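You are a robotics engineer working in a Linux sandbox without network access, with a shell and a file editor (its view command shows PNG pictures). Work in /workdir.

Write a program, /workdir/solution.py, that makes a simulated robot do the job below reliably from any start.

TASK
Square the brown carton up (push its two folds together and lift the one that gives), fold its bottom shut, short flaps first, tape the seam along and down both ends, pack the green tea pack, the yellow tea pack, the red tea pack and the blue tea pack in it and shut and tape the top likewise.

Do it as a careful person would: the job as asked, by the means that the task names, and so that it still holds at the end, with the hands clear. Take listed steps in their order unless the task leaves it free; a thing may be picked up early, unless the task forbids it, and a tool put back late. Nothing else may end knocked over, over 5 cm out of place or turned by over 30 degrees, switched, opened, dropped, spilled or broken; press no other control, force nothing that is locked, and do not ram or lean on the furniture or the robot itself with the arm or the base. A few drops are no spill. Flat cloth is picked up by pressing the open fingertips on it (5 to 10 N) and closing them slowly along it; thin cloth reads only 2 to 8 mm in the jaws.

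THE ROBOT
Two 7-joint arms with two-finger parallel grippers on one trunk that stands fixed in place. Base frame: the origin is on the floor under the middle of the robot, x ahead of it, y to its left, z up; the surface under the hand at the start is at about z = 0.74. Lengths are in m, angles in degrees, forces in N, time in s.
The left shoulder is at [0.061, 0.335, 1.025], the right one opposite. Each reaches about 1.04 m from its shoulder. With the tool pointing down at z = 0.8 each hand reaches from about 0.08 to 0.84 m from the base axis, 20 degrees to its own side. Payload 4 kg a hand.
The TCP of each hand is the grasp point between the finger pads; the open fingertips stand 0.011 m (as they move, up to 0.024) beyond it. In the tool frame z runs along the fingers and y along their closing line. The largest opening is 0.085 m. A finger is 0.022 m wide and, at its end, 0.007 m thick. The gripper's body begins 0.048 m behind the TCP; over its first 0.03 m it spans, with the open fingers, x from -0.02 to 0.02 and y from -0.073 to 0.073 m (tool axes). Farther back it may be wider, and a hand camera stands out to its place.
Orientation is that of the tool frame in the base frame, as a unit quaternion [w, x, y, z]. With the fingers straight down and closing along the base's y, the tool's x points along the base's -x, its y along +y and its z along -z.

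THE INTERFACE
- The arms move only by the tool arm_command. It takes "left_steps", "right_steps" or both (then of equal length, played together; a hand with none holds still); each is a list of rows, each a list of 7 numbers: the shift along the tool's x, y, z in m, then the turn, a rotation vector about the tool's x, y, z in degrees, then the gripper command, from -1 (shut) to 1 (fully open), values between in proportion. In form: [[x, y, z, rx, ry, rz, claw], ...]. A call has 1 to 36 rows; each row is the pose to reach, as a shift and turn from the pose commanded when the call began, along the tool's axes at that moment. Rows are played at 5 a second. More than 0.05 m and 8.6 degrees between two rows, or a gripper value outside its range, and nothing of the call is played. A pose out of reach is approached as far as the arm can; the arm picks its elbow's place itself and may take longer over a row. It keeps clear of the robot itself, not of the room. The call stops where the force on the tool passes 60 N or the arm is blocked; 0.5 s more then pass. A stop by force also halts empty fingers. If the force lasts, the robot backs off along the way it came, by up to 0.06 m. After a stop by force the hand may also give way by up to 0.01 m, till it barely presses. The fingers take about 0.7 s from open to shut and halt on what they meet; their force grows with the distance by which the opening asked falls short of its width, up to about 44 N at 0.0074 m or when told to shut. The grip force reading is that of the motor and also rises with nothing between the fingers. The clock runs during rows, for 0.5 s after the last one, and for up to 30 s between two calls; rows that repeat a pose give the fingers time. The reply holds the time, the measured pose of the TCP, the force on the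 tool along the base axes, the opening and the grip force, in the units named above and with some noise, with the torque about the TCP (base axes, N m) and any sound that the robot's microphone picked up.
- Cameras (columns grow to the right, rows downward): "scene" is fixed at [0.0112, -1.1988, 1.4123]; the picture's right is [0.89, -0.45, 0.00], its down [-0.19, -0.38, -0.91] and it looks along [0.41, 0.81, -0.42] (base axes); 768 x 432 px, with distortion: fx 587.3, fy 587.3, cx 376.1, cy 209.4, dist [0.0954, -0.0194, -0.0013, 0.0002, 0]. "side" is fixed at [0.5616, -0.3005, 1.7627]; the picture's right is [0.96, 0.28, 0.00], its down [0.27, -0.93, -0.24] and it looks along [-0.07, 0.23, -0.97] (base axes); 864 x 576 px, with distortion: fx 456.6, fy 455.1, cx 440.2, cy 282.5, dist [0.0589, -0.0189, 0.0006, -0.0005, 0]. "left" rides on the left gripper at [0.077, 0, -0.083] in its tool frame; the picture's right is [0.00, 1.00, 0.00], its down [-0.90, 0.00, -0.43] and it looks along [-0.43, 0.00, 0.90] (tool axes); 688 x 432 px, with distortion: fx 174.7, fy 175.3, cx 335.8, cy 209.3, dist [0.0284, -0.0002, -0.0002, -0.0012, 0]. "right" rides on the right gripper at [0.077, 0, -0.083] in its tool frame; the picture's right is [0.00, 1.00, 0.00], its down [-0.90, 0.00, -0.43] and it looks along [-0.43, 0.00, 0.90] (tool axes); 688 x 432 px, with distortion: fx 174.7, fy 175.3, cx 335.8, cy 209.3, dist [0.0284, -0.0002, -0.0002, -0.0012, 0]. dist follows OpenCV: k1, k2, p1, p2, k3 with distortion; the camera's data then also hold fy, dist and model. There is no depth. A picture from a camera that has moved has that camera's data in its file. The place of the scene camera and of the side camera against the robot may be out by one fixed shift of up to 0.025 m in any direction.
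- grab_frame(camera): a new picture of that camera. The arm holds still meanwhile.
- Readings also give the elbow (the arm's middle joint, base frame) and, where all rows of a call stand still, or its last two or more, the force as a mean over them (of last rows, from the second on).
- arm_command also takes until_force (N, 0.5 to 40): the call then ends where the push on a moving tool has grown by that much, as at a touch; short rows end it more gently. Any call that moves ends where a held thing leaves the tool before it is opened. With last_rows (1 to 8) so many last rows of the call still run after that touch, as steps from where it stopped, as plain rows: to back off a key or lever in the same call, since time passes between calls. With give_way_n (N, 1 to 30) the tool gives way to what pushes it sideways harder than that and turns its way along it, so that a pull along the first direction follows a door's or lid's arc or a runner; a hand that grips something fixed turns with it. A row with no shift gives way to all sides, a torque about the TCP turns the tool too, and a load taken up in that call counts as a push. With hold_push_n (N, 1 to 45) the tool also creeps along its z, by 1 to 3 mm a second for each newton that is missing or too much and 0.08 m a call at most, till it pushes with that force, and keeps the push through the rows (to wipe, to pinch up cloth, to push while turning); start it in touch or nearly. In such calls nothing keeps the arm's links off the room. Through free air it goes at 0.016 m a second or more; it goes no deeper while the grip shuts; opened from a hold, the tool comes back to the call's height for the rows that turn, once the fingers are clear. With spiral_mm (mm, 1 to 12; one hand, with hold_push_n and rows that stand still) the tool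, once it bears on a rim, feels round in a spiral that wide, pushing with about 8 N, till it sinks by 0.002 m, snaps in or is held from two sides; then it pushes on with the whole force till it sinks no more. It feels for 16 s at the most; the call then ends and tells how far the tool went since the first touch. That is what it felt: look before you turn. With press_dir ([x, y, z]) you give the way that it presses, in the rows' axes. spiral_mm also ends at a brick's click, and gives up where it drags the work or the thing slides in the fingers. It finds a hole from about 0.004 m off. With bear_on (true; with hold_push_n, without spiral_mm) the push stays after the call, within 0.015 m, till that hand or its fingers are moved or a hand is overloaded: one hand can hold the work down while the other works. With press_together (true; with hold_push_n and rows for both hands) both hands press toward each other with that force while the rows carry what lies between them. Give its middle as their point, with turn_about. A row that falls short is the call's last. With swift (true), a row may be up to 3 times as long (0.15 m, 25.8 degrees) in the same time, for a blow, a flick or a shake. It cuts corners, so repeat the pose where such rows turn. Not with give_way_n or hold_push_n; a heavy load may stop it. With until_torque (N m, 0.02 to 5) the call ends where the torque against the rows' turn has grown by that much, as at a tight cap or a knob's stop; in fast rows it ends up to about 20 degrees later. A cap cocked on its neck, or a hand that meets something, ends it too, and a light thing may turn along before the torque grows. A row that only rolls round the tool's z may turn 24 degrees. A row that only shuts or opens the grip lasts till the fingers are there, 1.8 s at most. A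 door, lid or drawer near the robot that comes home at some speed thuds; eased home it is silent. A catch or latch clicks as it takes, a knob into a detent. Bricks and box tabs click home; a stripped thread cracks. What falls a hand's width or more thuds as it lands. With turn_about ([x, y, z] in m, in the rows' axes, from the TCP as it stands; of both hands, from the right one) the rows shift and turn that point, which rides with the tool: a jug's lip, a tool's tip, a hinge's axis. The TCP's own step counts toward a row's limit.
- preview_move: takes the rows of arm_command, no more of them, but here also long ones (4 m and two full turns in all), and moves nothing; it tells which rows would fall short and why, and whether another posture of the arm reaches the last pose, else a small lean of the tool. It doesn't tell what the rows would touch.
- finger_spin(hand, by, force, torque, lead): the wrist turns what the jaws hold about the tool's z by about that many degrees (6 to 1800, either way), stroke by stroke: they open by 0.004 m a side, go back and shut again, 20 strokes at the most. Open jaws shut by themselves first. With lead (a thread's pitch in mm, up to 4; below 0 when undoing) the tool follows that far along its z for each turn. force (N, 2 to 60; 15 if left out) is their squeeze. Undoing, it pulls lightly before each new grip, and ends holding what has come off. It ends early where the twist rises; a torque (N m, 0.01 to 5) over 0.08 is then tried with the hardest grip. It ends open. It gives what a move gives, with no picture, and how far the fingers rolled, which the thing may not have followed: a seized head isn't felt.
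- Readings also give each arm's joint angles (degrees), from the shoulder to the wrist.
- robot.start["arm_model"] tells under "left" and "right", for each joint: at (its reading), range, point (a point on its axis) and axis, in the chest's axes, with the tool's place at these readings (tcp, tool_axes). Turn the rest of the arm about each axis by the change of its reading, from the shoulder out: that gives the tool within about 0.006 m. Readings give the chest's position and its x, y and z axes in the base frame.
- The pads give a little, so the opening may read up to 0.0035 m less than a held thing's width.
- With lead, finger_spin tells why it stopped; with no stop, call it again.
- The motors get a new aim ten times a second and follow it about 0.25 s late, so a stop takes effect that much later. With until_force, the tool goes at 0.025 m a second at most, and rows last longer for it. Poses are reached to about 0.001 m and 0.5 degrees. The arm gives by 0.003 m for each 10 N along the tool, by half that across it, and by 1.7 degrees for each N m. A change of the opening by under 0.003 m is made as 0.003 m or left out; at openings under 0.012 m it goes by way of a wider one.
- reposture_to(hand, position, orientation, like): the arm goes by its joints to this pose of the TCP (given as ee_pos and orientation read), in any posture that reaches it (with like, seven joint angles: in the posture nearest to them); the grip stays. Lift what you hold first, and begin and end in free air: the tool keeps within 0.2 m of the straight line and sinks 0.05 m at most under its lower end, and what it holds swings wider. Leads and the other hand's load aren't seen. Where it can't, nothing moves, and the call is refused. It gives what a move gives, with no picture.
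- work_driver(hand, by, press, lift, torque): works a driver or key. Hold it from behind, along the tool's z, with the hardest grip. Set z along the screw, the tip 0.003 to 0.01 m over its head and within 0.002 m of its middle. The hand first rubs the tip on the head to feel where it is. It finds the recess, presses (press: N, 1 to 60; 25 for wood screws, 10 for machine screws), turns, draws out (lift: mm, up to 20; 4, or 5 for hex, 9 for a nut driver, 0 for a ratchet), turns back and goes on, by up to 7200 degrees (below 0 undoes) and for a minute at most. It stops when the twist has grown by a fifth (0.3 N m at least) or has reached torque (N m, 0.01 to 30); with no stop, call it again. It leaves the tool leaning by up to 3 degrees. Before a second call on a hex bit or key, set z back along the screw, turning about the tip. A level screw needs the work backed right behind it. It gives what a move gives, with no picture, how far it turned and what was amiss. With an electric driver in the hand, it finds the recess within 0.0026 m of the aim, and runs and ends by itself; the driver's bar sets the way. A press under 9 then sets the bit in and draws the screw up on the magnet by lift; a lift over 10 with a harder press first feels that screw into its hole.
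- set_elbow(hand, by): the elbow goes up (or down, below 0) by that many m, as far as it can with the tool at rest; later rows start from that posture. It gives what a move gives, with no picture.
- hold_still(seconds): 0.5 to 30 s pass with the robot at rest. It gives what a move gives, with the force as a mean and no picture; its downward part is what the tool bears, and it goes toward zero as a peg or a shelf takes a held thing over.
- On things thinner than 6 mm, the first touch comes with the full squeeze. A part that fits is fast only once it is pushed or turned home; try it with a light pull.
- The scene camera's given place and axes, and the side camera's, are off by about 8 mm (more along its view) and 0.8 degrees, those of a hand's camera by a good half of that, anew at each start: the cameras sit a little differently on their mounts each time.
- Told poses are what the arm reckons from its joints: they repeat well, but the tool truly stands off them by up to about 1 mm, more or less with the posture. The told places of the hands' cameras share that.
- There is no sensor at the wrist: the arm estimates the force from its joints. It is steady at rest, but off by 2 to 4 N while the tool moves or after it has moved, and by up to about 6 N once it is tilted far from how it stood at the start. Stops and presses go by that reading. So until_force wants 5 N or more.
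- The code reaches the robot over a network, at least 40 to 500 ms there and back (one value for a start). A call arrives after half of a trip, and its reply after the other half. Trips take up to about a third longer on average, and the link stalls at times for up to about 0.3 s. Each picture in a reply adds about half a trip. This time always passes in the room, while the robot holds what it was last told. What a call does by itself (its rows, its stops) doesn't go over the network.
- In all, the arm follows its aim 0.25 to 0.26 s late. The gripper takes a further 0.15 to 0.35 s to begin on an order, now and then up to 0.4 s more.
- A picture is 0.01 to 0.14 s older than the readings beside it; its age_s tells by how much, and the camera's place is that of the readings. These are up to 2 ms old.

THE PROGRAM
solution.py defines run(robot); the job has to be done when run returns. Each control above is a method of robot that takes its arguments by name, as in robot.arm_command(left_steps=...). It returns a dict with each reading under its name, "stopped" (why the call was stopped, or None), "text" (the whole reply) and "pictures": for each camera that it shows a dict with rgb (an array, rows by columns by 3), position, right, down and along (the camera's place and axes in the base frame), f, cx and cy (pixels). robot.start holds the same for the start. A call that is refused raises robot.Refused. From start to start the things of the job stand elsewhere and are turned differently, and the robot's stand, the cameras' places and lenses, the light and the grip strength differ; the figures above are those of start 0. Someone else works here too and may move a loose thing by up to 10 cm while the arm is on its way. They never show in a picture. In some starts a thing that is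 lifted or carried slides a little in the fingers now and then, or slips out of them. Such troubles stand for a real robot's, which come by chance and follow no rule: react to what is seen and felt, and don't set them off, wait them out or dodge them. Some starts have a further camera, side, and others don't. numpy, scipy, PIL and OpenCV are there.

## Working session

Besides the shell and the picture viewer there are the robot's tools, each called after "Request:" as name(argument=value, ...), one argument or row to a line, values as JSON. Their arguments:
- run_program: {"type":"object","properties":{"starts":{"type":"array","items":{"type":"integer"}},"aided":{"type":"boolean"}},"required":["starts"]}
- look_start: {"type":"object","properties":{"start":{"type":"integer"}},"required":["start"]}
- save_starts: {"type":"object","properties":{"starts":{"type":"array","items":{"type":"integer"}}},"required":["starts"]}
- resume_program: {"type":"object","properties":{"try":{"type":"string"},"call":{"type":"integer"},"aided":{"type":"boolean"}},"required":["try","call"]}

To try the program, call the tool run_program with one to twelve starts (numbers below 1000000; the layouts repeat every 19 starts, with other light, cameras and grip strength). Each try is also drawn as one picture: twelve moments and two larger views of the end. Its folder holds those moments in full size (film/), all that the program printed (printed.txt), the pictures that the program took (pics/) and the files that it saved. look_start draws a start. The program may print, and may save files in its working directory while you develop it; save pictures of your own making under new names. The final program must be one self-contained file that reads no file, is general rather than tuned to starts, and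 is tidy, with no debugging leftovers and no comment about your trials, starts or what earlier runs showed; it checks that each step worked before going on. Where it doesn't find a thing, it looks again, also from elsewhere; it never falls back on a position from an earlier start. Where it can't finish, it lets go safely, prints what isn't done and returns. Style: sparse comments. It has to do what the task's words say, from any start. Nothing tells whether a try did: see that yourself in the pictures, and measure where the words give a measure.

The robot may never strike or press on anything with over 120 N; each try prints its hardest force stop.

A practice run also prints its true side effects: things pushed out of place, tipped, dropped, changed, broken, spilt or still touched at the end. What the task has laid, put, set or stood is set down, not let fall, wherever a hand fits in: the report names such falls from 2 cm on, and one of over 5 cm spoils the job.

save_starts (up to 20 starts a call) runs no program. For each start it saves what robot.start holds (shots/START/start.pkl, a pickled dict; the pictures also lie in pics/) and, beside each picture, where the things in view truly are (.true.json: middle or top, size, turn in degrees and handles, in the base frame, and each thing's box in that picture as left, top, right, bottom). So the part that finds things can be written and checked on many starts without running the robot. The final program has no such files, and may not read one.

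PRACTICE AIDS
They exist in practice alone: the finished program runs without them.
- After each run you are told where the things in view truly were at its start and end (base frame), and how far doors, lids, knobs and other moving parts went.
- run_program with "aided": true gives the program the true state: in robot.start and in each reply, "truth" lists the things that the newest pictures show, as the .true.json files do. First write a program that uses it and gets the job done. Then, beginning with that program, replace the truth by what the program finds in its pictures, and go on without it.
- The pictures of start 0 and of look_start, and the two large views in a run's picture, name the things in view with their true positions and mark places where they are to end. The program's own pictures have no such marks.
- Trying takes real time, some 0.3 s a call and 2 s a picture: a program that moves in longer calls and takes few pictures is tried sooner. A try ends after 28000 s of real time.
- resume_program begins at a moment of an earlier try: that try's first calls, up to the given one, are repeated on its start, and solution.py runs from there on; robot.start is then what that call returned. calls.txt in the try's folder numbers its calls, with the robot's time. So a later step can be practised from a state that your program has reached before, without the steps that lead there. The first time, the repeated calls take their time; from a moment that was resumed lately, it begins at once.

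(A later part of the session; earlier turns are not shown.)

```bash
cd /workdir; cat src/shapes.py src/fit.py src/eyes.py src/room.py src/see.py src/bench.py
```

```text
# Middle and spread of the hue, and the least saturation.
HUES = {"green": (115, 45, 0.28), "yellow": (47, 11, 0.58), "red": (4, 13, 0.42), "blue": (222, 25, 0.2),
        "brown": (32, 16, 0.15)}


class Prism:
    """A convex solid about its middle, with points along its edges and on its faces."""

    def __init__(self, outline, height, hue):
        n = len(outline)
        low, high = (np.column_stack([outline, np.full(n, z * height / 2)]) for z in (-1, 1))
        normals = np.array([unit(np.cross(low[i] - low[i - 1], Z)) for i in range(n)] + [-Z, Z])
        self.planes = np.column_stack([normals, -(normals * np.vstack([low, low[0], high[0]])).sum(1)])
        rows = []
        for i in range(n):
            for a, b, faces, rounded in ((low[i - 1], low[i], (i, n), 0), (high[i - 1], high[i], (i, n + 1), 0),
                                         (low[i], high[i], (i, (i + 1) % n), n > 8)):
                count = round(np.linalg.norm(b - a) / 0.0075)
                rows += [(*(a + (b - a) * (k + 0.5) / count), *unit(b - a), *faces, rounded) for k in range(count)]
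        if hue:
            for face, ring in enumerate([np.array([low[i - 1], low[i], high[i], high[i - 1]]) for i in range(n)] + [low, high]):
                if np.linalg.norm(np.diff(ring, axis=0), axis=1).min() > 0.005:
                    spots = np.vstack([ring, (ring + np.roll(ring, 1, 0)) / 2])[::1 + 2 * (n > 8)]
                    rows += [(*(0.3 * ring.mean(0) + 0.7 * p), 0, 0, 0, face, face, 0) for p in spots]
        rows = np.array(rows)
        self.points, self.ways, self.faces, self.rounded = rows[:, :3], rows[:, 3:6], rows[:, 6:8].astype(int), rows[:, 8] > 0
        self.corners, self.hue = np.vstack([low, high]), hue

    def facing(self, eye):
        front = (self.planes @ np.append(eye, 1) > 0)[self.faces]
        return front.any(1) & ~(front.all(1) & self.rounded)

    def hides(self, eye, pts):
        start = pts @ self.planes[:, :3].T + self.planes[:, 3] - 0.0002
        rate = (eye - pts) @ self.planes[:, :3].T + 1e-12
        t = -start / rate
        return np.where(rate < 0, t, 0).max(1) < np.where(rate > 0, t, 1).min(1)


@functools.cache
def block(x, y, z, hue=None):
    return Prism(np.array([(-x, -y), (x, -y), (x, y), (-x, y)]) / 2, z, hue)


@functools.cache
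def drum(radius, height, hue=None):
    return Prism([(radius * cosd(a), radius * sind(a)) for a in range(0, 360, 15 if radius > 0.02 else 30)], height, hue)


def box_solids(box):
    solids, F = [], box.frame()
    along, out = vec(cosd(box.wall), sind(box.wall), 0), vec(sind(box.wall), -cosd(box.wall), 0)
    for i, angle in enumerate(box.flaps):
        k, s = i // 2, (-1, 1)[i % 2]
        middle = s * (WIDE * along + CARD * Y if k else LONG * X + CARD * out) / 2
        W = F @ level(*middle, bearing(s * (Y if k else out)))
        solids.append((block(CARD, (WIDE, LONG)[k], 2 * HINGE[k], "brown"), W))
        for end, a in ((W, angle), (W @ pose(rot=np.diag((1, -1, -1))), 90 * box.sealed)):
            solids.append((block(CARD, (WIDE, LONG)[k] - SLOT, FLAP, "brown"),
                           end @ pose(HINGE[k] * Z, turn(Y, -a)) @ pose(FLAP / 2 * Z)))
    return solids


def gun_solids(T):
    return [(shape, T @ pose(p)) for shape, p in (
        (block(0.128, 0.02, 0.028, "red"), (-0.229, 0.031, 0)),
        (drum(0.054, 0.047), (-0.105, 0.0595, 0)),
        (drum(0.0375, 0.049, "red"), (-0.105, 0.0595, 0)),
        (drum(ROLLER, 0.051), (0, 0, 0)))]


def pack_solids(colour, pack):
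    return [(block(*pack.size, colour), pack.middle())]


def clearance(balls, solids):
    return min((((carry(inv(T), balls[:, :3]) @ shape.planes[:, :3].T + shape.planes[:, 3]).max(1) - balls[:, 3]).min()
                for shape, T in solids), default=1)


def seen(view, solids, others=()):
    """Of each solid, which of its points the view shows."""
    eye = view.T[:3, 3]
    shown = np.concatenate([shape.facing(carry(inv(T), eye)) for shape, T in solids])
    pts = np.vstack([carry(T, shape.points) for shape, T in solids])
    shown[shown] = view.shows(pts[shown])
    owner = np.repeat(np.arange(len(solids)), [len(shape.points) for shape, _ in solids])
    for i, (shape, T) in enumerate((*solids, *others)):
        k = shown & (owner != i)
        shown[k] = ~shape.hides(carry(inv(T), eye), carry(inv(T), pts[k]))
    return shown


class Match:
    """What some views show of a set of solids, ready to score many moves of it at once."""

    def __init__(self, views, solids, others=(), most=4000):
        pts = np.vstack([carry(T, shape.points) for shape, T in solids])
        pts = np.column_stack([pts, np.ones(len(pts))]).astype(np.float32)
        ways = np.vstack([shape.ways @ T[:3, :3].T for shape, T in solids]).astype(np.float32)
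        hues = np.concatenate([np.where(shape.ways.any(1), "", shape.hue or "") for shape, _ in solids])
        shown = np.array([seen(view, solids, others) for view in views])
        self.count = int((shown & (hues == "")).sum())
        shown &= np.random.default_rng(0).random(shown.shape) * shown.sum() < most
        self.lines = [(view, pts[k].T, ways[k].T) for view, k in zip(views, shown & (hues == "")) if k.any()]
        self.faces = [(view, pts[k].T, hue) for hue in set(hues) - {""}
                      for view, k in zip(views, shown & (hues == hue)) if k.any()]

    def edges(self, moves, slack):
        found = [np.zeros((len(moves), 5))]
        for view, pts, ways in self.lines:
            M = (view.matrix() @ moves).astype(np.float32)
            q, d = M @ pts, M[:, :, :3] @ ways
            u, v = q[:, 0] / q[:, 2], q[:, 1] / q[:, 2]
            slope = np.arctan2(d[:, 1] - v * d[:, 2], d[:, 0] - u * d[:, 2])
            plane = np.rint(slope * (View.BINS / math.pi)).astype(np.int32) % View.BINS
            found.append(pick(view.edges(slack), u, v + plane * view.size[1]) * (v > 0) * (v < view.size[1] - 1))
        return np.hstack(found).mean(1)

    def colour(self, moves):
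        found = [np.zeros((len(moves), 1))]
        for view, pts, hue in self.faces:
            q = (view.matrix() @ moves).astype(np.float32) @ pts
            found.append(pick(view.hue(hue), q[:, 0] / q[:, 2], q[:, 1] / q[:, 2]))
        return np.hstack(found).mean(1)

    def score(self, moves=np.eye(4)[None], slack=0):
        parts = np.array_split(moves, len(moves) // 500 + 1)
        return np.concatenate([self.edges(m, slack) * (0.3 + 0.7 * self.colour(m)) for m in parts])


def moves_about(F, steps):
    """Moves in the base frame, from rows of shifts and rotation vectors in the frame F."""
    moves = np.tile(np.eye(4), (len(steps), 1, 1))
    moves[:, :3, :3], moves[:, :3, 3] = Rot.from_rotvec(steps[:, 3:], degrees=True).as_matrix(), steps[:, :3]
    return F @ moves @ inv(F)


def lattice(reach, step):
    counts = np.ceil(np.asarray(reach) / step - 1e-6)
    axes = [np.arange(-n, n + 1) * s for n, s in zip(counts, step)]
    return np.stack(np.meshgrid(*axes, indexing="ij"), -1).reshape(-1, len(axes))


def moved(M, solids):
    return [(shape, M @ T) for shape, T in solids]


def search(views, solids, F, reach, others=(), tries=4):
    """The move, within `reach` along and about the axes of F, that fits the solids best, and its score."""
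    radius = max(np.linalg.norm(carry(inv(F) @ T, shape.corners), axis=1).max() for shape, T in solids)
    size = np.clip(0.022 * min(math.dist(v.T[:3, 3], F[:3, 3]) for v in views), 0.003, 0.008)
    step = np.repeat((size, math.degrees(size / (0.8 * radius))), 3)
    grid, around = lattice(reach, step), lattice(step * (vec(*reach) > 0), step)

    def climb(match, at, stages):
        for slack, scale in stages:
            near = at + scale * around
            scores = match.score(moves_about(F, near), slack)
            at = near[scores.argmax()]
        return scores.max(), at

    scores = Match(views, solids, others, 300).score(moves_about(F, grid), 3)
    match, peaks = Match(views, solids, others, 900), []
    for _ in range(tries):
        at = grid[scores.argmax()]
        scores[(np.abs(grid - at) < 1.5 * step).all(1)] = 0
        peaks.append(climb(match, at, ((2, 0.6), (1, 0.4), (1, 0.3), (0, 0.2), (0, 0.2))))
    first = moves_about(F, max(peaks, key=lambda p: p[0])[1][None])[0]
    F = first @ F
    score, at = climb(Match(views, moved(first, solids), others), np.zeros(6), [(0, s) for s in (0.2, 0.1, 0.1, 0.05, 0.03)])
    return moves_about(F, at[None])[0] @ first, score


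def table_grid(step, height=0.0):
    xs, ys = np.meshgrid(np.arange(0.05, 1.0, step), np.arange(-1.0, 0.5, step), indexing="ij")
    return np.dstack([xs, ys, np.full(xs.shape, TABLE + height)])


def features(view, step=0.0015):
    """Rays, in the camera's frame, to marks that are found in the view as seen from straight above."""
    grid = table_grid(step)
    grey = np.uint8(255 * (cv2.cvtColor(view.sample(grid), cv2.COLOR_RGB2GRAY) / 255) ** 0.7)
    usable = (view.sample(grid, view.valid) > 0.99) & (np.linalg.norm(grid - view.T[:3, 3], axis=2) < 0.9)
    mask = cv2.erode(np.uint8(usable), np.ones((15, 15), np.uint8))
    marks, codes = cv2.SIFT_create(2500, contrastThreshold=0.008).detectAndCompute(grey, mask)
    return [unit(carry(inv(view.T), grid[0, 0] + step * vec(m.pt[1] - 0.25, m.pt[0] - 0.25, 0))) for m in marks], codes


class Eyes:
    """The two hand cameras."""

    def __init__(self, robot, arms):
        self.robot, self.arms = robot, arms
        self.mount = {L: np.eye(4), R: np.eye(4)}

    def look(self, *hands):
        self.arms.wait(0.5)
        arms = np.vstack([self.arms.balls(h) for h in (L, R)])
        views = [View(self.robot.grab_frame(camera=h)["pictures"][h], h, arms) for h in hands or (L, R)]
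        for view in views:
            view.T = view.T @ self.mount[view.hand]
        return views

    def calibrate(self, views):
        """Finds how the cameras sit on their mounts, by making the rays to like marks meet."""
        found = [(i, *features(view)) for i, view in enumerate(views)]
        pairs = [(i, j, a[m.queryIdx], b[m.trainIdx])
                 for (i, a, p), (j, b, q) in itertools.combinations([f for f in found if len(f[1]) > 2], 2)
                 for m, second in cv2.BFMatcher().knnMatch(p, q, k=2) if m.distance < 0.75 * second.distance]
        if len(pairs) < 100:
            return
        first, second, rays_a, rays_b = map(np.array, zip(*pairs))

        def mounts(p):
            return dict(zip((L, R), moves_about(np.eye(4), p.reshape(2, 6) * np.repeat((0.004, 0.4), 3))))

        def misses(p):
            mount = mounts(p)
            T = np.array([view.T @ mount[view.hand] for view in views])
            a, b = (np.einsum("nij,nj->ni", T[k, :3, :3], rays) for k, rays in ((first, rays_a), (second, rays_b)))
            base, n = T[second, :3, 3] - T[first, :3, 3], np.cross(a, b)
            sine = np.linalg.norm(n, axis=1) + 1e-9
            s, t = ((np.cross(base, ray) * n).sum(1) / sine ** 2 for ray in (b, a))
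            return views[0].K[0, 0] * (base * n).sum(1) / sine / np.hypot(s, t), (np.minimum(s, t) > 0.15) & (sine > 0.1)

        p = np.zeros(12)
        for limit in (6, 1.5, 0.7):
            miss, sound = misses(p)
            keep = sound & (np.abs(miss) < limit)
            p = optimize.least_squares(lambda x, k: np.r_[misses(x)[0][k], 0.2 * x], p, args=(keep,),
                                       loss="cauchy", f_scale=limit / 4).x
        change = mounts(p)
        self.mount = {h: self.mount[h] @ change[h] for h in change}
        for view in views:
            view.T = view.T @ change[view.hand]


def votes(views, hue, grid):
    """For each point, the share of the views showing it in which it has that colour."""
    shown = np.array([view.shows(grid) for view in views])
    return (shown * [view.sample(grid, view.hue(hue)) for view in views]).sum(0) / (shown.sum(0) + 0.5)


def spots(views, hue, height, count):
    """The likeliest places on the table for a thing whose top has that colour and height."""
    grid = table_grid(0.008)
    share = ndimage.gaussian_filter(votes(views, hue, grid + height * Z) ** 2, 2)
    share -= ndimage.gaussian_filter(share, 6)
    peaks = (share == ndimage.maximum_filter(share, 11)) & (share > 0.01)
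    return grid[peaks][np.argsort(-share[peaks])[:count]]


def left_side(gun):
    return max(carry(T, shape.corners)[:, 1].max() for shape, T in gun_solids(gun))


class Room:
    """Where there is room to work: behind the table's front edge, between the packs and the gun."""

    def __init__(self, views, packs, gun, shoulder):
        grid = table_grid(0.005)
        wood = votes(views, "brown", grid).astype(np.float32)
        xs, slopes, ys = np.meshgrid(np.arange(0.08, 0.55, 0.003), np.arange(-0.4, 0.4, 0.01), np.arange(-0.7, 0.1, 0.01))
        rows, columns = ((v.reshape(-1, v.shape[2]) - v0) / 0.005 for v, v0 in zip((xs + slopes * (ys + 0.3), ys), grid[0, 0]))
        best = (pick(wood, columns, rows + 1.5) - pick(wood, columns, rows - 1.5)).mean(1).argmax()
        self.front, self.slope = xs[..., 0].flat[best], slopes[..., 0].flat[best]
        self.packs = max(-0.075, min(pack.y for pack in packs) - 0.04)
        self.gun, self.shoulder = gun, shoulder

    def edge(self, y):
        return self.front + self.slope * (y + 0.3)

    def back(self):
        """The leaflet that leans away behind the work, and all that may stand beside it."""
        foot = level(self.front + 0.4, -0.3, TABLE, -math.degrees(self.slope))
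        return [(block(0.1, 1.0, 0.3), foot @ pose(rot=turn(Y, 26)) @ pose((0.05, 0, 0.15)))]

    def flat_place(self):
        y = self.packs - 0.22
        return dict(x=max(0.41, self.edge(y) + 0.14), y=y, yaw=-95)

    def work_place(self):
        y = np.clip(left_side(self.gun) + 0.215, self.packs - 0.27, self.packs - 0.215)
        return dict(x=max(0.43, self.edge(y) + 0.12), y=y, yaw=-98)

    def tape_place(self):
        """Here the seam points at the right shoulder, so that one pull lays the whole strip."""
        y = min(self.packs - 0.15, -0.2)
        x = max(0.415, self.edge(y) + 0.13)
        out = vec(x, y) - self.shoulder[:2]
        return dict(x=x, y=y, yaw=bearing(out) + np.interp(np.linalg.norm(out), (0.33, 0.52), (14, -6)) - 180)


GUN_MIDDLE = pose((-0.165, 0.04, 0))
GUN_RESTS = [pose((0, 0, 0.029))]


def best_of(found):
    return max(found, key=lambda f: f[1], default=(None, 0))


def placed(thing, M):
    x, y, _ = carry(M, (thing.x, thing.y, 0))
    return dataclasses.replace(thing, x=x, y=y, yaw=thing.yaw + bearing(M[:, 0]))


def fit_box(views, box, reach=0.025, spin=10, others=()):
    M, score = search(views, box_solids(box), box.middle(), (reach, reach, 0, 0, 0, spin), others)
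    return placed(box, M), score


def sweep_box(views, box, reach, spin, others=()):
    """Looks for the carton far and wide."""
    tiles = lattice(vec(*reach) - 0.05, (0.1, 0.1))
    return best_of(fit_box(views, box.but(x=box.x + x, y=box.y + y), 0.05, spin, others) for x, y in tiles)


def fit_flap(views, box, i, others):
    def evidence(variant):
        solids = box_solids(variant)
        match = Match(views, [solids.pop(3 * i + 1)], [*solids, *others])
        return (match.score()[0] - 0.15) * math.sqrt(match.count) - 0.01 * abs(variant.flaps[i] - box.flaps[i])
    return max((box.but(flaps=(*box.flaps[:i], a, *box.flaps[i + 1:])) for a in range(-6, 91, 3)), key=evidence)


def fit_shape(views, box, others=()):
    """Refines the angles of the walls and of the flaps that are free."""
    if not box.sealed and not box.taped:
        for step in (3, 1):
            box = max((box.sheared(max(2, box.wall + step * k)) for k in range(-2, 3)),
                      key=lambda b: Match(views, box_solids(b), others).score(slack=step // 3)[0])
    if not box.lying and box.flaps != SHUT:
        for i in (2, 3, 0, 1):
            if i > 1 or max(box.flaps[2:]) < 20:
                box = fit_flap(views, box, i, others)
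    return fit_box(views, box, 0.005, 2, others)


def tape_shown(views, box):
    """Whether the seam's middle is more orange than the card beside it, all along and down both ends."""
    F, solids, end = box.frame(), box_solids(box), HALF[0] + CARD / 2 + 0.001

    def warmth(view, x, z, ys):
        pts = carry(F, [(x, s * y, z) for y in ys for s in (1, -1)])
        shown = view.shows(pts)
        for shape, T in solids:
            shown &= ~shape.hides(carry(inv(T), view.T[:3, 3]), carry(inv(T), pts))
        if shown.mean() < 0.5:
            return math.nan
        red, _, blue = np.median(view.sample(pts[shown]), 0) + 3.0
        return math.log(red / blue)

    track = [(x, LID + 0.001) for x in np.linspace(-0.092, 0.092, 10)]
    track += [(s * end, z) for s in (1, -1) for z in (0.008, 0.024, 0.04)]
    return [any(warmth(view, x, z, np.linspace(0.002, 0.014, 4)) - warmth(view, x, z, np.linspace(0.036, 0.058, 6)) > 0.18
                for view in views) for x, z in track]


def fit_pack(views, colour, pack, reach=0.02, spin=45, others=()):
    M, score = search(views, pack_solids(colour, pack), pack.middle(), (reach, reach, 0, 0, 0, spin), others)
    return placed(pack, M), score


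def sweep_pack(views, colour, sizes=(PACK,), others=()):
    return best_of(fit_pack(views, colour, Pack(x, y, yaw, size), 0.03, others=others)
                   for size in sizes for x, y, _ in spots(views, colour, size[2], 5) for yaw in (0, 90))


def fit_gun(views, T, reach=0.02, spin=10, others=()):
    M, score = search(views, gun_solids(T), pose((T @ GUN_MIDDLE)[:3, 3]), (reach, reach, 0, 0, 0, spin), others)
    return M @ T, score


def sweep_gun(views, rests, others=()):
    return best_of(fit_gun(views, level(*spot, yaw) @ rest @ inv(GUN_MIDDLE), 0.08, 45, others)
                   for spot in spots(views, "red", 0.045, 4) for yaw in (0, 90, 180, 270) for rest in rests)


BOX_SEEN, PACK_SEEN, GUN_SEEN = 0.16, 0.16, 0.25
OUTLOOKS = ((0.47, 0.18, 0.35, 0, 0, 0), (0.45, 0.22, 0.3, 80, 0.1, 0.6), (0.48, 0.3, 0.35, 170, 0.45, 0),
            (0.44, 0.22, 0.3, 225, 0, 0), (0.48, 0.14, 0.3, 160, 0.4, 0.2))


class Bench:
    """What is known of the things on the table, and the looks and moves that all steps share."""

    def __init__(self, robot):
        self.arms = Arms(robot)
        self.eyes = Eyes(robot, self.arms)
        self.box = self.earlier = Box(0.48, -0.25, -90)
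        self.gun = self.room = None
        self.packs = {}

    def things(self, *but):
        solids = {colour: pack_solids(colour, pack) for colour, pack in self.packs.items()}
        solids.update(carton=box_solids(self.box), gun=[] if self.gun is None else gun_solids(self.gun))
        return [solid for name, some in solids.items() if name not in but for solid in some]

    def look_around(self, outlooks=OUTLOOKS[:3], shift=0.0):
        views = []
        for x, y, z, spin, ahead, inward in outlooks:
            self.arms.begin({h: [pose((x, shift - 0.15 - s * y, max(TABLE + z, self.high() + 0.03)),
                                      aim((ahead, s * inward, -1), turn(Z, -s * spin) @ -X))] for h, s in SIDES},
                            {L: OPEN, R: OPEN})
            views += self.eyes.look()
        return views

    def expect(self, **changes):
        """Notes what a step should have made of the carton; the next look tells whether it did."""
        self.earlier, self.box = self.box, self.box.but(**changes)

    def match_box(self, views, reach, spin, held=()):
        others = [*self.things("carton"), *held]
        box, score = sweep_box(views, self.box, (reach, reach), spin, others)
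        variants = [self.earlier]
        if box.lying and not box.sealed:
            variants += [self.box.sheared(wall) for wall in (2, 12, 24, 38, 54, 70, 86)]
        elif not box.lying and not box.taped:
            variants += [self.box.but(flaps=flaps) for flaps in (UNFOLDED, (45, 45, 0, 0), FOLDED, SHUT)]
        box, _ = best_of([(box, 1.1 * score)] + [fit_box(views, b, 0.04, spin, others) for b in variants if b != self.box])
        box, score = fit_shape(views, box, others)
        if score > BOX_SEEN:
            self.box = self.earlier = box
        return score > BOX_SEEN

    def follow_things(self, views):
        """Notes where a pack or the gun has gone, if the views show its place empty."""
        def shown(solids, name):
            match = Match(views, solids, self.things(name))
            return match.score(slack=1)[0] if match.count > 30 else math.nan

        for colour, pack in self.packs.items():
            if pack.floor == TABLE and shown(pack_solids(colour, pack), colour) < 0.1:
                found, _ = sweep_pack(views, colour, (pack.size,), self.things(colour))
                if found and shown(pack_solids(colour, found), colour) > 0.33:
                    self.packs[colour] = found
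        if self.gun is not None and shown(gun_solids(self.gun), "gun") < 0.15:
            found, _ = fit_gun(views, self.gun, 0.11, 25, self.things("gun"))
            if shown(gun_solids(found), "gun") > 0.36:
                self.gun = found

    def find_box(self):
        views = self.eyes.look()
        if self.match_box(views, 0.15, 15):
            return self.follow_things(views)
        for shift in (0, -0.08):
            if self.match_box(self.look_around(shift=shift), 0.25, 60):
                raise Trouble("the carton was not where it had been left")
        raise Trouble("the carton is not to be seen")

    def high(self):
        """A height at which the hands pass over the carton."""
        return max(TABLE + 0.2, self.box.middle()[2, 3] + (0.14 if self.box.lying else 0.18))

    def framed(self, h, way):
        """The way with a pose over its start and one over its end."""
        return [self.arms.above(h, way[0], self.high()), *way, self.arms.above(h, way[-1], self.high())]

    def hover(self, ways, gaps=None):
        self.arms.begin({h: self.framed(h, w) for h, w in ways.items()}, gaps)

    def rise(self, *hands):
        self.arms.move({h: self.arms.above(h, self.arms.aim[h], self.high()) for h in hands or (L, R)}, slack=0.05)

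    def approach(self, plan, gaps):
        """Hovers over the ways that `plan` gives for the carton, till a look finds it still there."""
        step = self.next_step()
        for _ in range(4):
            before = self.box
            self.hover(plan(), gaps)
            self.find_box()
            if self.next_step() != step:
                raise Trouble("things are not as the last step should have left them")
            if off(before.middle(), self.box.middle()) < 0.035:
                return plan()
        raise Trouble("the carton does not stay in one place")

    def easiest(self, h, ways, costs=None):
        """The number of the first way that the arm follows with ease and at no cost, else of the best."""
        best, number = -math.inf, 0
        for cost, i in sorted(zip(costs or [0] * len(ways), itertools.count())):
            if 12 - cost > best:
                merit = min(12, self.arms.posture(h, self.framed(h, ways[i]))[0])
                merit += 3 * min(0, merit - 3) - cost
                if merit > best:
                    best, number = merit, i
        return number

    def park(self, h):
        y = self.room.packs + 0.5 if h == L else self.box.y - 0.2
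        self.arms.begin({h: [pose((0.4, y, TABLE + 0.33), aim(-Z, X))]})
```

```bash
cd /workdir; cat src/folder.py src/taper.py
```

```text
def leaning(to, deg, camera=1):
    """Fingers down, the hand leaning toward `to`, with its camera on the upper side (1) or under (-1)."""
    return turn(np.cross(Z, to), deg) @ aim(-Z, -camera * unit(to))


def pushing(i, angle, height, rot, finger, half, along=0.0):
    """The tool pose whose fingertip, of half sizes `half`, holds flap i at that angle."""
    F = flap_frame(i, angle)
    out = CARD / 2 + np.abs(F[:3, 0] @ rot[:, :2]) @ half
    return tool_at(carry(F, (out, along, height)), rot, finger)


class Folder(Bench):
    """The steps that shape the carton and move it."""

    def lay_out(self):
        """Slides the flat carton to where both hands have room at its folds."""
        def plan():
            A, B = (self.box.but(wall=2, **place).middle() for place in ({}, self.room.flat_place()))
            return {h: [blend(A, B, t) @ tool_at((0.12 * s, 0, 0.004), leaning(s * X, 15), (0, 0, 0.016))
                        for t in np.linspace(0, 1, 6)] for h, s in SIDES}
        ways = self.approach(plan, {L: 0.075, R: 0.075})
        self.arms.move({h: shifted(w[0], 0.015 * Z) for h, w in ways.items()})
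        self.arms.move({h: [shifted(T, -0.006 * Z) for T in w] for h, w in ways.items()}, 0.05, 20)
        self.expect(**self.room.flat_place())
        self.rise()

    def open_up(self):
        """Pushes the folds together and lifts the right one, which gives."""
        def plan():
            C = self.front_wall()
            ways = {L: [], R: []}
            for a, over in ((2, -0.014), (2, 0.02), (5, 0.022), (8, 0.022), (12, 0.018), (18, 0.01), (30, 0.005), (40, 0.004)):
                slide, bulge = 0.13 * (1 - cosd(a)), CARD * sind(a)
                spots = {L: (slide - LONG / 2 - bulge + over, 0, 0.0015),
                         R: (slide + LONG / 2 + WIDE * cosd(a) + 0.002 - over, 0, 0.002 + WIDE * (sind(a) - sind(2)))}
                for (h, s), lean in zip(SIDES, (7, -16)):
                    ways[h].append(C @ tool_at(spots[h], leaning(s * X, lean), (0.011, 0, tip(0.075))))
            return ways
        ways = self.approach(plan, {L: 0.075, R: 0.075})
        self.arms.move({h: w[0] for h, w in ways.items()})
        self.arms.move({h: w[1:] for h, w in ways.items()}, 0.05)
        along = self.box.middle()[:3, 0]
        self.arms.move({R: shifted(ways[R][-1], 0.045 * along - 0.028 * Z)}, 0.05)
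        self.arms.move({L: shifted(ways[L][-1], -0.012 * along)})
        self.expect(x=self.box.x + 0.03 * along[0], y=self.box.y + 0.03 * along[1], wall=12)
        self.rise()

    def front_wall(self):
        """The middle of the wall on which the carton lies, on the table."""
        return level(self.box.x, self.box.y, TABLE, self.box.yaw) @ pose((-WIDE / 2 * cosd(self.box.wall), 0, 0))

    def square_up(self):
        """Pushes the raised fold on past the square, since the card springs back."""
        def plan():
            C, first = self.front_wall(), self.box.wall
            ways = {L: [], R: []}
            for a, off in [(first - 2, 0.016)] + [(a, 0) for a in np.linspace(first, 97, 18)]:
                slide = travel() * np.interp(a, (max(first, 25), max(first + 1, 85)), (0, 1))
                x = slide - LONG / 2 - CARD * sind(a) + np.interp(a, (15, 50), (0.008, 0.004)) * (not off) - off
                lean = np.interp(a, (30, 90), (0, 50))
                x += min(0.022 * sind(lean) * cosd(a) / sind(a), 0.012)
                ways[L].append(C @ tool_at((x, 0, 0.003 + 0.022 * sind(lean)), leaning(-X, lean), (0.011, 0, tip(0.075))))
                ways[R].append(C @ on_top(slide + off, a, 0.002))
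            return ways

        def travel():
            goal = self.box.but(**self.room.work_place()).middle()
            return np.clip((inv(self.front_wall()) @ goal)[0, 3] + 0.04, 0, 0.16)

        def on_top(slide, a, above):
            rot = turn(Y, np.interp(a, (95, 125), (20, -3))) @ aim(-Z, Y)
            spot = slide + LONG / 2 + WIDE * cosd(a) - 0.051, 0, 2 * CARD + WIDE * sind(a) + above
            return tool_at(spot, rot, (0, -0.025, tip(0.05)))
        ways = self.approach(plan, {L: 0.075, R: 0.05})
        C = self.front_wall()
        self.arms.move({h: w[0] for h, w in ways.items()})
        self.arms.move({h: w[1:] for h, w in ways.items()}, 0.06)
        self.arms.move({R: C @ on_top(travel(), 97, -0.004)}, 0.05)
        self.arms.move({L: [shifted(ways[L][-1], C[:3, :3] @ d) for d in (vec(-0.02, 0, 0.02), vec(-0.09, 0, 0.2))]})
        self.arms.move({R: [C @ on_top(travel(), a, -0.004) for a in np.arange(100, 138, 2.5)]}, 0.05)
        self.arms.wait(8)
        self.arms.move({R: [C @ on_top(travel(), a, 0) for a in range(130, 84, -5)]}, 0.06)
        x, y, _ = carry(C, (travel(), 0, 0))
        self.expect(x=x, y=y, wall=90)
        self.rise()

    def squeeze(self, frames, half, holds):
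        """Both hands' ways that press the walls at +-half along x and follow the frames."""
        ways = {}
        for h, s in SIDES:
            options = []
            for spot, tilt, lean, camera in holds[h]:
                rot = turn(X, lean) @ leaning(s * X, tilt, camera)
                steps = [(frames[0], 0.035), (frames[0], 0.012)] + [(F, -0.007) for F in frames] + [(frames[-1], 0.025)]
                options.append([F @ tool_at(spot + s * (half + CARD / 2 + out) * X, rot, (0.011 * camera, 0, tip(0.06)))
                                for F, out in steps])
            rooms = [clearance(np.vstack([hand_balls(T, 0.06) for T in way]), self.things("carton")) for way in options]
            ways[h] = options[self.easiest(h, options, [1000 * max(0, 0.004 - room) for room in rooms])]
        return ways

    def handle(self, plan, changes):
        ways = self.approach(plan, {L: 0.06, R: 0.06})
        self.arms.move({h: w[:2] for h, w in ways.items()})
        self.arms.move({h: w[2] for h, w in ways.items()}, 0.03)
        self.expect(**changes)
        self.arms.move({h: w[3:-1] for h, w in ways.items()}, 0.08, 30)
        self.arms.move({h: w[-1] for h, w in ways.items()}, 0.04)
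        self.rise()

    def roll(self):
        """Rolls the carton a quarter turn away from the robot."""
        changes = dict(self.room.work_place(), lying=not self.box.lying)
        if self.box.taped:
            changes.update(sealed=True, taped=False, flaps=UNFOLDED)

        def plan():
            A, B = self.box.middle(), self.box.but(**changes).middle()
            out, under = B[2, 3] - TABLE, A[2, 3] - TABLE
            frames = [A]
            for a in range(0, 91, 6):
                F = blend(A, B, a / 90) @ pose(rot=turn(X, -a))
                F[2, 3] = TABLE + under * cosd(a) + out * sind(a) + 0.01
                frames.append(F)
            frames.append(shifted(frames[-1], -0.009 * Z))
            spot = vec(0, -0.016, 0.022) if self.box.lying else vec(0, -0.02, 0.01)
            holds = [(spot, tilt, lean, 1) for tilt, lean in ((58, 50), (66, 50), (58, 35), (53, 58), (48, 50), (48, 58), (40, 52))]
            return self.squeeze(frames, HALF[0], {L: holds, R: holds})
        self.handle(plan, changes)

    def swivel(self, place):
        """Turns the carton on the table by its long walls."""
        def plan():
            A, B = (b.middle() @ level(0, 0, 0, 90) for b in (self.box, self.box.but(**place)))
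            lift = 0.005 * (not self.box.sealed) * Z
            frames = [A] + [shifted(blend(A, B, t), lift) for t in np.linspace(0, 1, 12)] + [B]
            return self.squeeze(frames, HALF[1], {L: [(0.015 * Z, 28, -22, 1)], R: [(0.015 * Z, 15, 5, -1)]})
        self.handle(plan, place)

    def turn_lengthwise(self):
        self.swivel(self.room.tape_place())

    def turn_crosswise(self):
        self.swivel(self.room.work_place())

    def fold(self):
        """Folds the short flaps, then the long ones over them."""
        arms = self.arms
        low, upright = leaning(-X, 65), aim(-Z, Y)

        def left(a):
            height = 0.036 / sind(max(a, 43))
            return self.box.middle() @ pushing(0, a, height, low, (0, 0, tip(0)), (0.011, 0.007), -0.02)

        def right(a):
            return self.box.middle() @ pushing(1, a, 0.056, upright, (0, 0.046, tip(OPEN)), (0.011, 0.0035), 0.02)

        def pinch(a, back=0.0):
            turned = flap_frame(2, a) @ inv(flap_frame(2, 0))
            return self.box.middle() @ turned @ tool_at((-0.083, -HALF[1], HINGE[1] + 0.052), low, (0, 0, back))

        def far(a):
            height = np.interp(a, (20, 90), (0.056, 0.036))
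            return self.box.middle() @ pushing(3, a, height, upright, (0, 0, tip(OPEN)), (0.011, 0))

        self.approach(lambda: {L: [left(-25), left(90), pinch(0, 0.06), pinch(0), pinch(66)],
                               R: [right(-25), right(90), far(-20), far(88)]}, {L: 0, R: OPEN})
        begun = self.box.flaps[2] * (self.box.flaps[2] > 6)
        if max(self.box.flaps[2:]) < 20:
            arms.move({L: left(-25), R: right(-25)})
            angles = [(a, min(a, 45)) for a in range(-15, 86, 10)] + [(90, a) for a in range(52, 93, 10)]
            arms.move({L: [left(a) for a, _ in angles], R: [right(a) for _, a in angles]}, 0.05)
            arms.move({L: left(90) @ pose((0.005, 0, -0.06))})
        arms.opening[L] = 0.035
        arms.move({L: [pinch(begun, 0.065), pinch(begun)]}, 0.1)
        arms.grip({L: 0})
        if not 0.0015 < arms.gap(L) < 0.006:
            raise Trouble("the fingers missed the long flap")
        arms.move({L: [pinch(a) for a in (3, 6, 9, 12, *range(18, 67, 6)) if a > min(begun, 60)]})
        over = self.box.middle()[2, 3] + HINGE[1] + FLAP + 0.025
        arms.move({R: [raised(right(90), over), raised(far(-20), over), far(-20)]})
        arms.move({R: [far(a) for a in range(-12, 89, 10)]}, 0.05)
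        arms.move({L: [pinch(a) for a in (59, 52, 45, 38)]})
        arms.grip({L: 0.028})
        arms.move({L: pinch(38, 0.06)}, 0.08)
        arms.move({R: [far(a) for a in (70, 55, 40, 25)]}, 0.08)
        self.expect(flaps=FOLDED)
        self.rise()


GUN_GRIP = pose((-0.183, 0.031, 0.004), turn(Y, -30) @ aim(-Z, X))
END, TOP = HALF[0] + CARD / 2 + ROLLER, LID + ROLLER

# The roller's x, y and z by the seam, whose x points away from the robot; the gun's lean; its push along x and z.
READY = (0.03, -0.13, 0.035, 25, 0, 0)
TO_FAR_END = [READY, (0.06, -0.11, 0.085, 15, 0, 0), (0.1, 0, 0.09, 10, 0, 0), (END + 0.015, 0, 0.08, 5, 0, 0),
              (END + 0.012, 0, 0.002, 0, 0, 0)]
UP_FAR_END = [(END, 0, 0.002, 0, -9.5, 0), (END, 0, 0.046, 0, -9.5, 0), (END + 0.004, 0, 0.048, 0, 0, 0),
              (END + 0.003, 0, TOP + 0.013, 0, 0, 0), (0.092, 0, TOP + 0.011, -2, 0, 0)]
FAR_HALF = [(0.092, 0, TOP, -2, 0, -5), (0.045, 0, TOP, -6, 0, -5), (0, 0, TOP, -10, 0, -5)]
NEAR_HALF = [(-0.04, 0, TOP, 15, 0, -5), (-0.08, 0, TOP, 40, 0, -8), (-0.097, 0, TOP, 44, 0, -8),
             (-0.1, 0, TOP + 0.005, 46, 0, 0)]
TO_NEAR_END = [(-END - 0.007, 0, TOP + 0.003, 47, 0, 0), (-END - 0.006, 0, 0.044, 48, 0, 0)]
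DOWN_NEAR_END = [(-END, 0, 0.042, 48, 10, 0), (-END, 0, -0.004, 48, 11.5, 0)]
CUT = [(-END, 0, -0.004, 25, 8, 0), (-END - 0.02, 0, 0.005, 28, 0, 0), (-END - 0.02, -0.13, 0.03, 25, 0, 0), READY]


def taping(row, grip, strength=30):
    """The tool pose for a row; the hand goes as far beyond it as the arm and jaws of that strength give."""
    *roller, lean, push_x, push_z = row
    T = pose(roller, turn(Y, -lean) @ np.column_stack([-Z, X, -Y])) @ grip
    force = vec(push_x, 0, push_z)
    shift, twist = (np.interp(strength, (21, 44), give) for give in ((0.00045, 0.00065), (5.3, 3.7)))
    return pose(T[:3, 3] + force * (shift, 0, 0.001), turn(Y, twist * np.cross(roller - T[:3, 3], force)[1]) @ T[:3, :3])


class Taper(Bench):
    """The steps with the tape gun."""

    gun_grip, strength = GUN_GRIP, 30

    def seam(self):
        return self.box.middle() @ level(0, 0, 0, 180)

    def along_seam(self, rows):
        return [self.seam() @ taping(row, self.gun_grip, self.strength) for row in rows]

    def seek_gun(self):
        for shift in (0, -0.1):
            gun, score = sweep_gun(self.look_around(shift=shift), GUN_RESTS, self.things("gun"))
            if score > GUN_SEEN:
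                self.gun = gun
                return
        raise Trouble("the tape gun is not to be seen")

    def find_gun(self):
        views, others = self.eyes.look(R), self.things("gun")
        gun, score = fit_gun(views, self.gun, others=others)
        if score < 1.5 * GUN_SEEN:
            gun, score = fit_gun(views, self.gun, 0.12, 30, others)
        self.gun = gun if score > GUN_SEEN else None
        if self.gun is None:
            raise Trouble("the tape gun is not where it was")

    def gun_way(self):
        """From where the gun lies to where it is held ready."""
        rest, ready = self.gun @ self.gun_grip, self.along_seam([READY])[0]
        lift = shifted(rest, 0.1 * Z)
        return [rest, lift, pose((0.38, ready[1, 3] - 0.06, TABLE + 0.22), blend(lift, ready, 0.6)[:3, :3]), ready]

    def take_gun(self, plan):
        """Grips the gun at the start of the way that `plan` gives."""
        arms = self.arms
        for _ in range(4):
            before, way = self.gun, plan()
            back = way[0] @ pose(-0.12 * Z)
            arms.begin({R: [arms.above(R, back, self.high()), back] + way}, {R: 0.06})
            arms.move({R: back})
            self.find_gun()
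            if off(before, self.gun) < 0.03:
                break
        way = plan()
        arms.move({R: [way[0] @ pose(-0.05 * Z), way[0]]}, 0.15)
        arms.grip({R: 0})
        if not 0.017 < arms.gap(R) < 0.036:
            raise Trouble("the fingers missed the tape gun")
        self.strength = arms.squeeze(R)
        return way

    def measure_gun(self):
        """Looks how the gun sits in the fingers; true if it is still there."""
        if self.arms.gap(R) < 0.012:
            return False
        views, tool = self.eyes.look(R), self.arms.at(R)
        gun = tool @ inv(self.gun_grip)
        for reach in ((0.01, 0.001, 0.005, 0, 4, 1), (0.12, 0, 0.02, 0, 50, 0)):
            M, score = search(views, gun_solids(gun), pose(tool[:3, 3], gun[:3, :3]), reach)
            if score > GUN_SEEN:
                self.gun_grip = inv(M @ gun) @ tool
                break
        return True

    def check_gun(self):
        if not self.measure_gun():
            raise Trouble("the tape gun slipped out of the fingers")
        shift, angle = apart(self.gun_grip, GUN_GRIP)
        if shift > 0.016 or angle > 13:
            raise Trouble("the tape gun slid in the fingers")

    def lay_gun(self):
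        arms = self.arms
        if self.measure_gun():
            rest, *way = self.gun_way()
            gun = arms.aim[R] @ inv(self.gun_grip)
            if (inv(self.seam()) @ gun)[1, 3] > -0.12:
                clear = shifted(arms.aim[R], max(0, self.high() - 0.06 - gun[2, 3]) * Z)
                arms.move({R: [clear, raised(way[-1], clear[2, 3])]}, slack=0.05)
            arms.move({R: way[::-1] + [shifted(rest, 0.04 * Z)]}, slack=0.05)
        if not self.measure_gun():
            self.gun = None
            return
        rest = self.gun @ self.gun_grip
        arms.move({R: shifted(rest, 0.01 * Z)})
        arms.move({R: shifted(rest, -0.003 * Z)}, until_force=7)
        arms.grip({R: 0.06})
        arms.move({R: rest @ pose(-0.08 * Z)})

    def stroke(self, rows, speed):
        way = [self.arms.aim[R]] + self.along_seam(rows)
        for i, T in enumerate(way[1:], 1):
            self.arms.move({R: T}, speed, 20)
            if self.arms.gap(R) > 0.0285:
                self.arms.move({R: way[i - 1::-1]}, speed, 20)
                raise Trouble("the gun's roller caught")
            if self.arms.gap(R) < 0.012:
                raise Trouble("the tape gun slipped out of the fingers")

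    def tape(self):
        """Runs one strip up the far end, along the seam and down the near end."""
        arms = self.arms

        def hold(z):
            return self.seam() @ tool_at((-0.07, 0, LID + z), leaning(-X, 12, -1), (0.011, 0, tip(0.075)))

        def brace(z, out=0.0):
            return self.seam() @ tool_at((0.02, 0.045 + out, LID + z), leaning(Y, 45), (-0.011, 0, tip(0.075)))

        def plan():
            strip = TO_FAR_END + UP_FAR_END + FAR_HALF + NEAR_HALF + TO_NEAR_END + DOWN_NEAR_END + CUT
            return self.gun_way() + self.along_seam(strip) + self.gun_way()[::-1]

        self.park(R)
        self.approach(lambda: {L: [hold(0), hold(0.05), brace(0.05, 0.06), brace(0)]}, {L: 0.075})
        arms.move({L: hold(0.06)})
        arms.move({L: hold(-0.018)}, 0.05)
        self.gun_grip = GUN_GRIP
        self.take_gun(plan)
        try:
            arms.move({R: self.gun_way()[1:]})
            self.check_gun()
            arms.move({R: self.along_seam(TO_FAR_END)})
            self.check_gun()
            self.stroke(UP_FAR_END, 0.04)
            self.check_gun()
            self.stroke(FAR_HALF, 0.05)
            arms.move({L: hold(0.03)}, 0.06)
            arms.move({L: [shifted(hold(0.05), 0.14 * self.seam()[:3, 1]), brace(0.05, 0.1)]})
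            self.stroke(NEAR_HALF, 0.05)
            arms.move({L: [brace(0.05), brace(0.01)]})
            arms.move({L: [brace(-0.015), shifted(brace(-0.015), -0.004 * self.seam()[:3, 0])]}, 0.04)
            self.check_gun()
            self.stroke(TO_NEAR_END + DOWN_NEAR_END, 0.035)
            arms.move({R: self.along_seam(CUT)}, 0.08, 20)
            self.expect(flaps=SHUT)
        except Trouble:
            arms.move({R: shifted(arms.aim[R], 0.02 * unit(arms.at(R)[:3, 3] - arms.aim[R][:3, 3] + 0.002 * Z))})
            raise
        finally:
            self.rise(L)
            self.lay_gun()
        self.rise(R)
        self.inspect()

    def inspect(self):
        B = self.box.middle()
        self.arms.begin({L: [B @ pose((-0.12, -0.05, LID + 0.09), aim((0, 0.3, -1), -X))],
                         R: [B @ pose((0.12, 0.05, LID + 0.09), aim((0, -0.2, -1), X))]}, {L: OPEN, R: OPEN})
        views = self.eyes.look()
        self.rise()
        if not self.match_box(views, 0.15, 15) or self.box.flaps != SHUT:
            raise Trouble("the flaps did not stay shut")
        if not all(tape_shown(views, self.box)):
            raise Trouble("the tape did not stick all along")
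        self.box = self.earlier = self.box.but(wall=90, taped=True)
```

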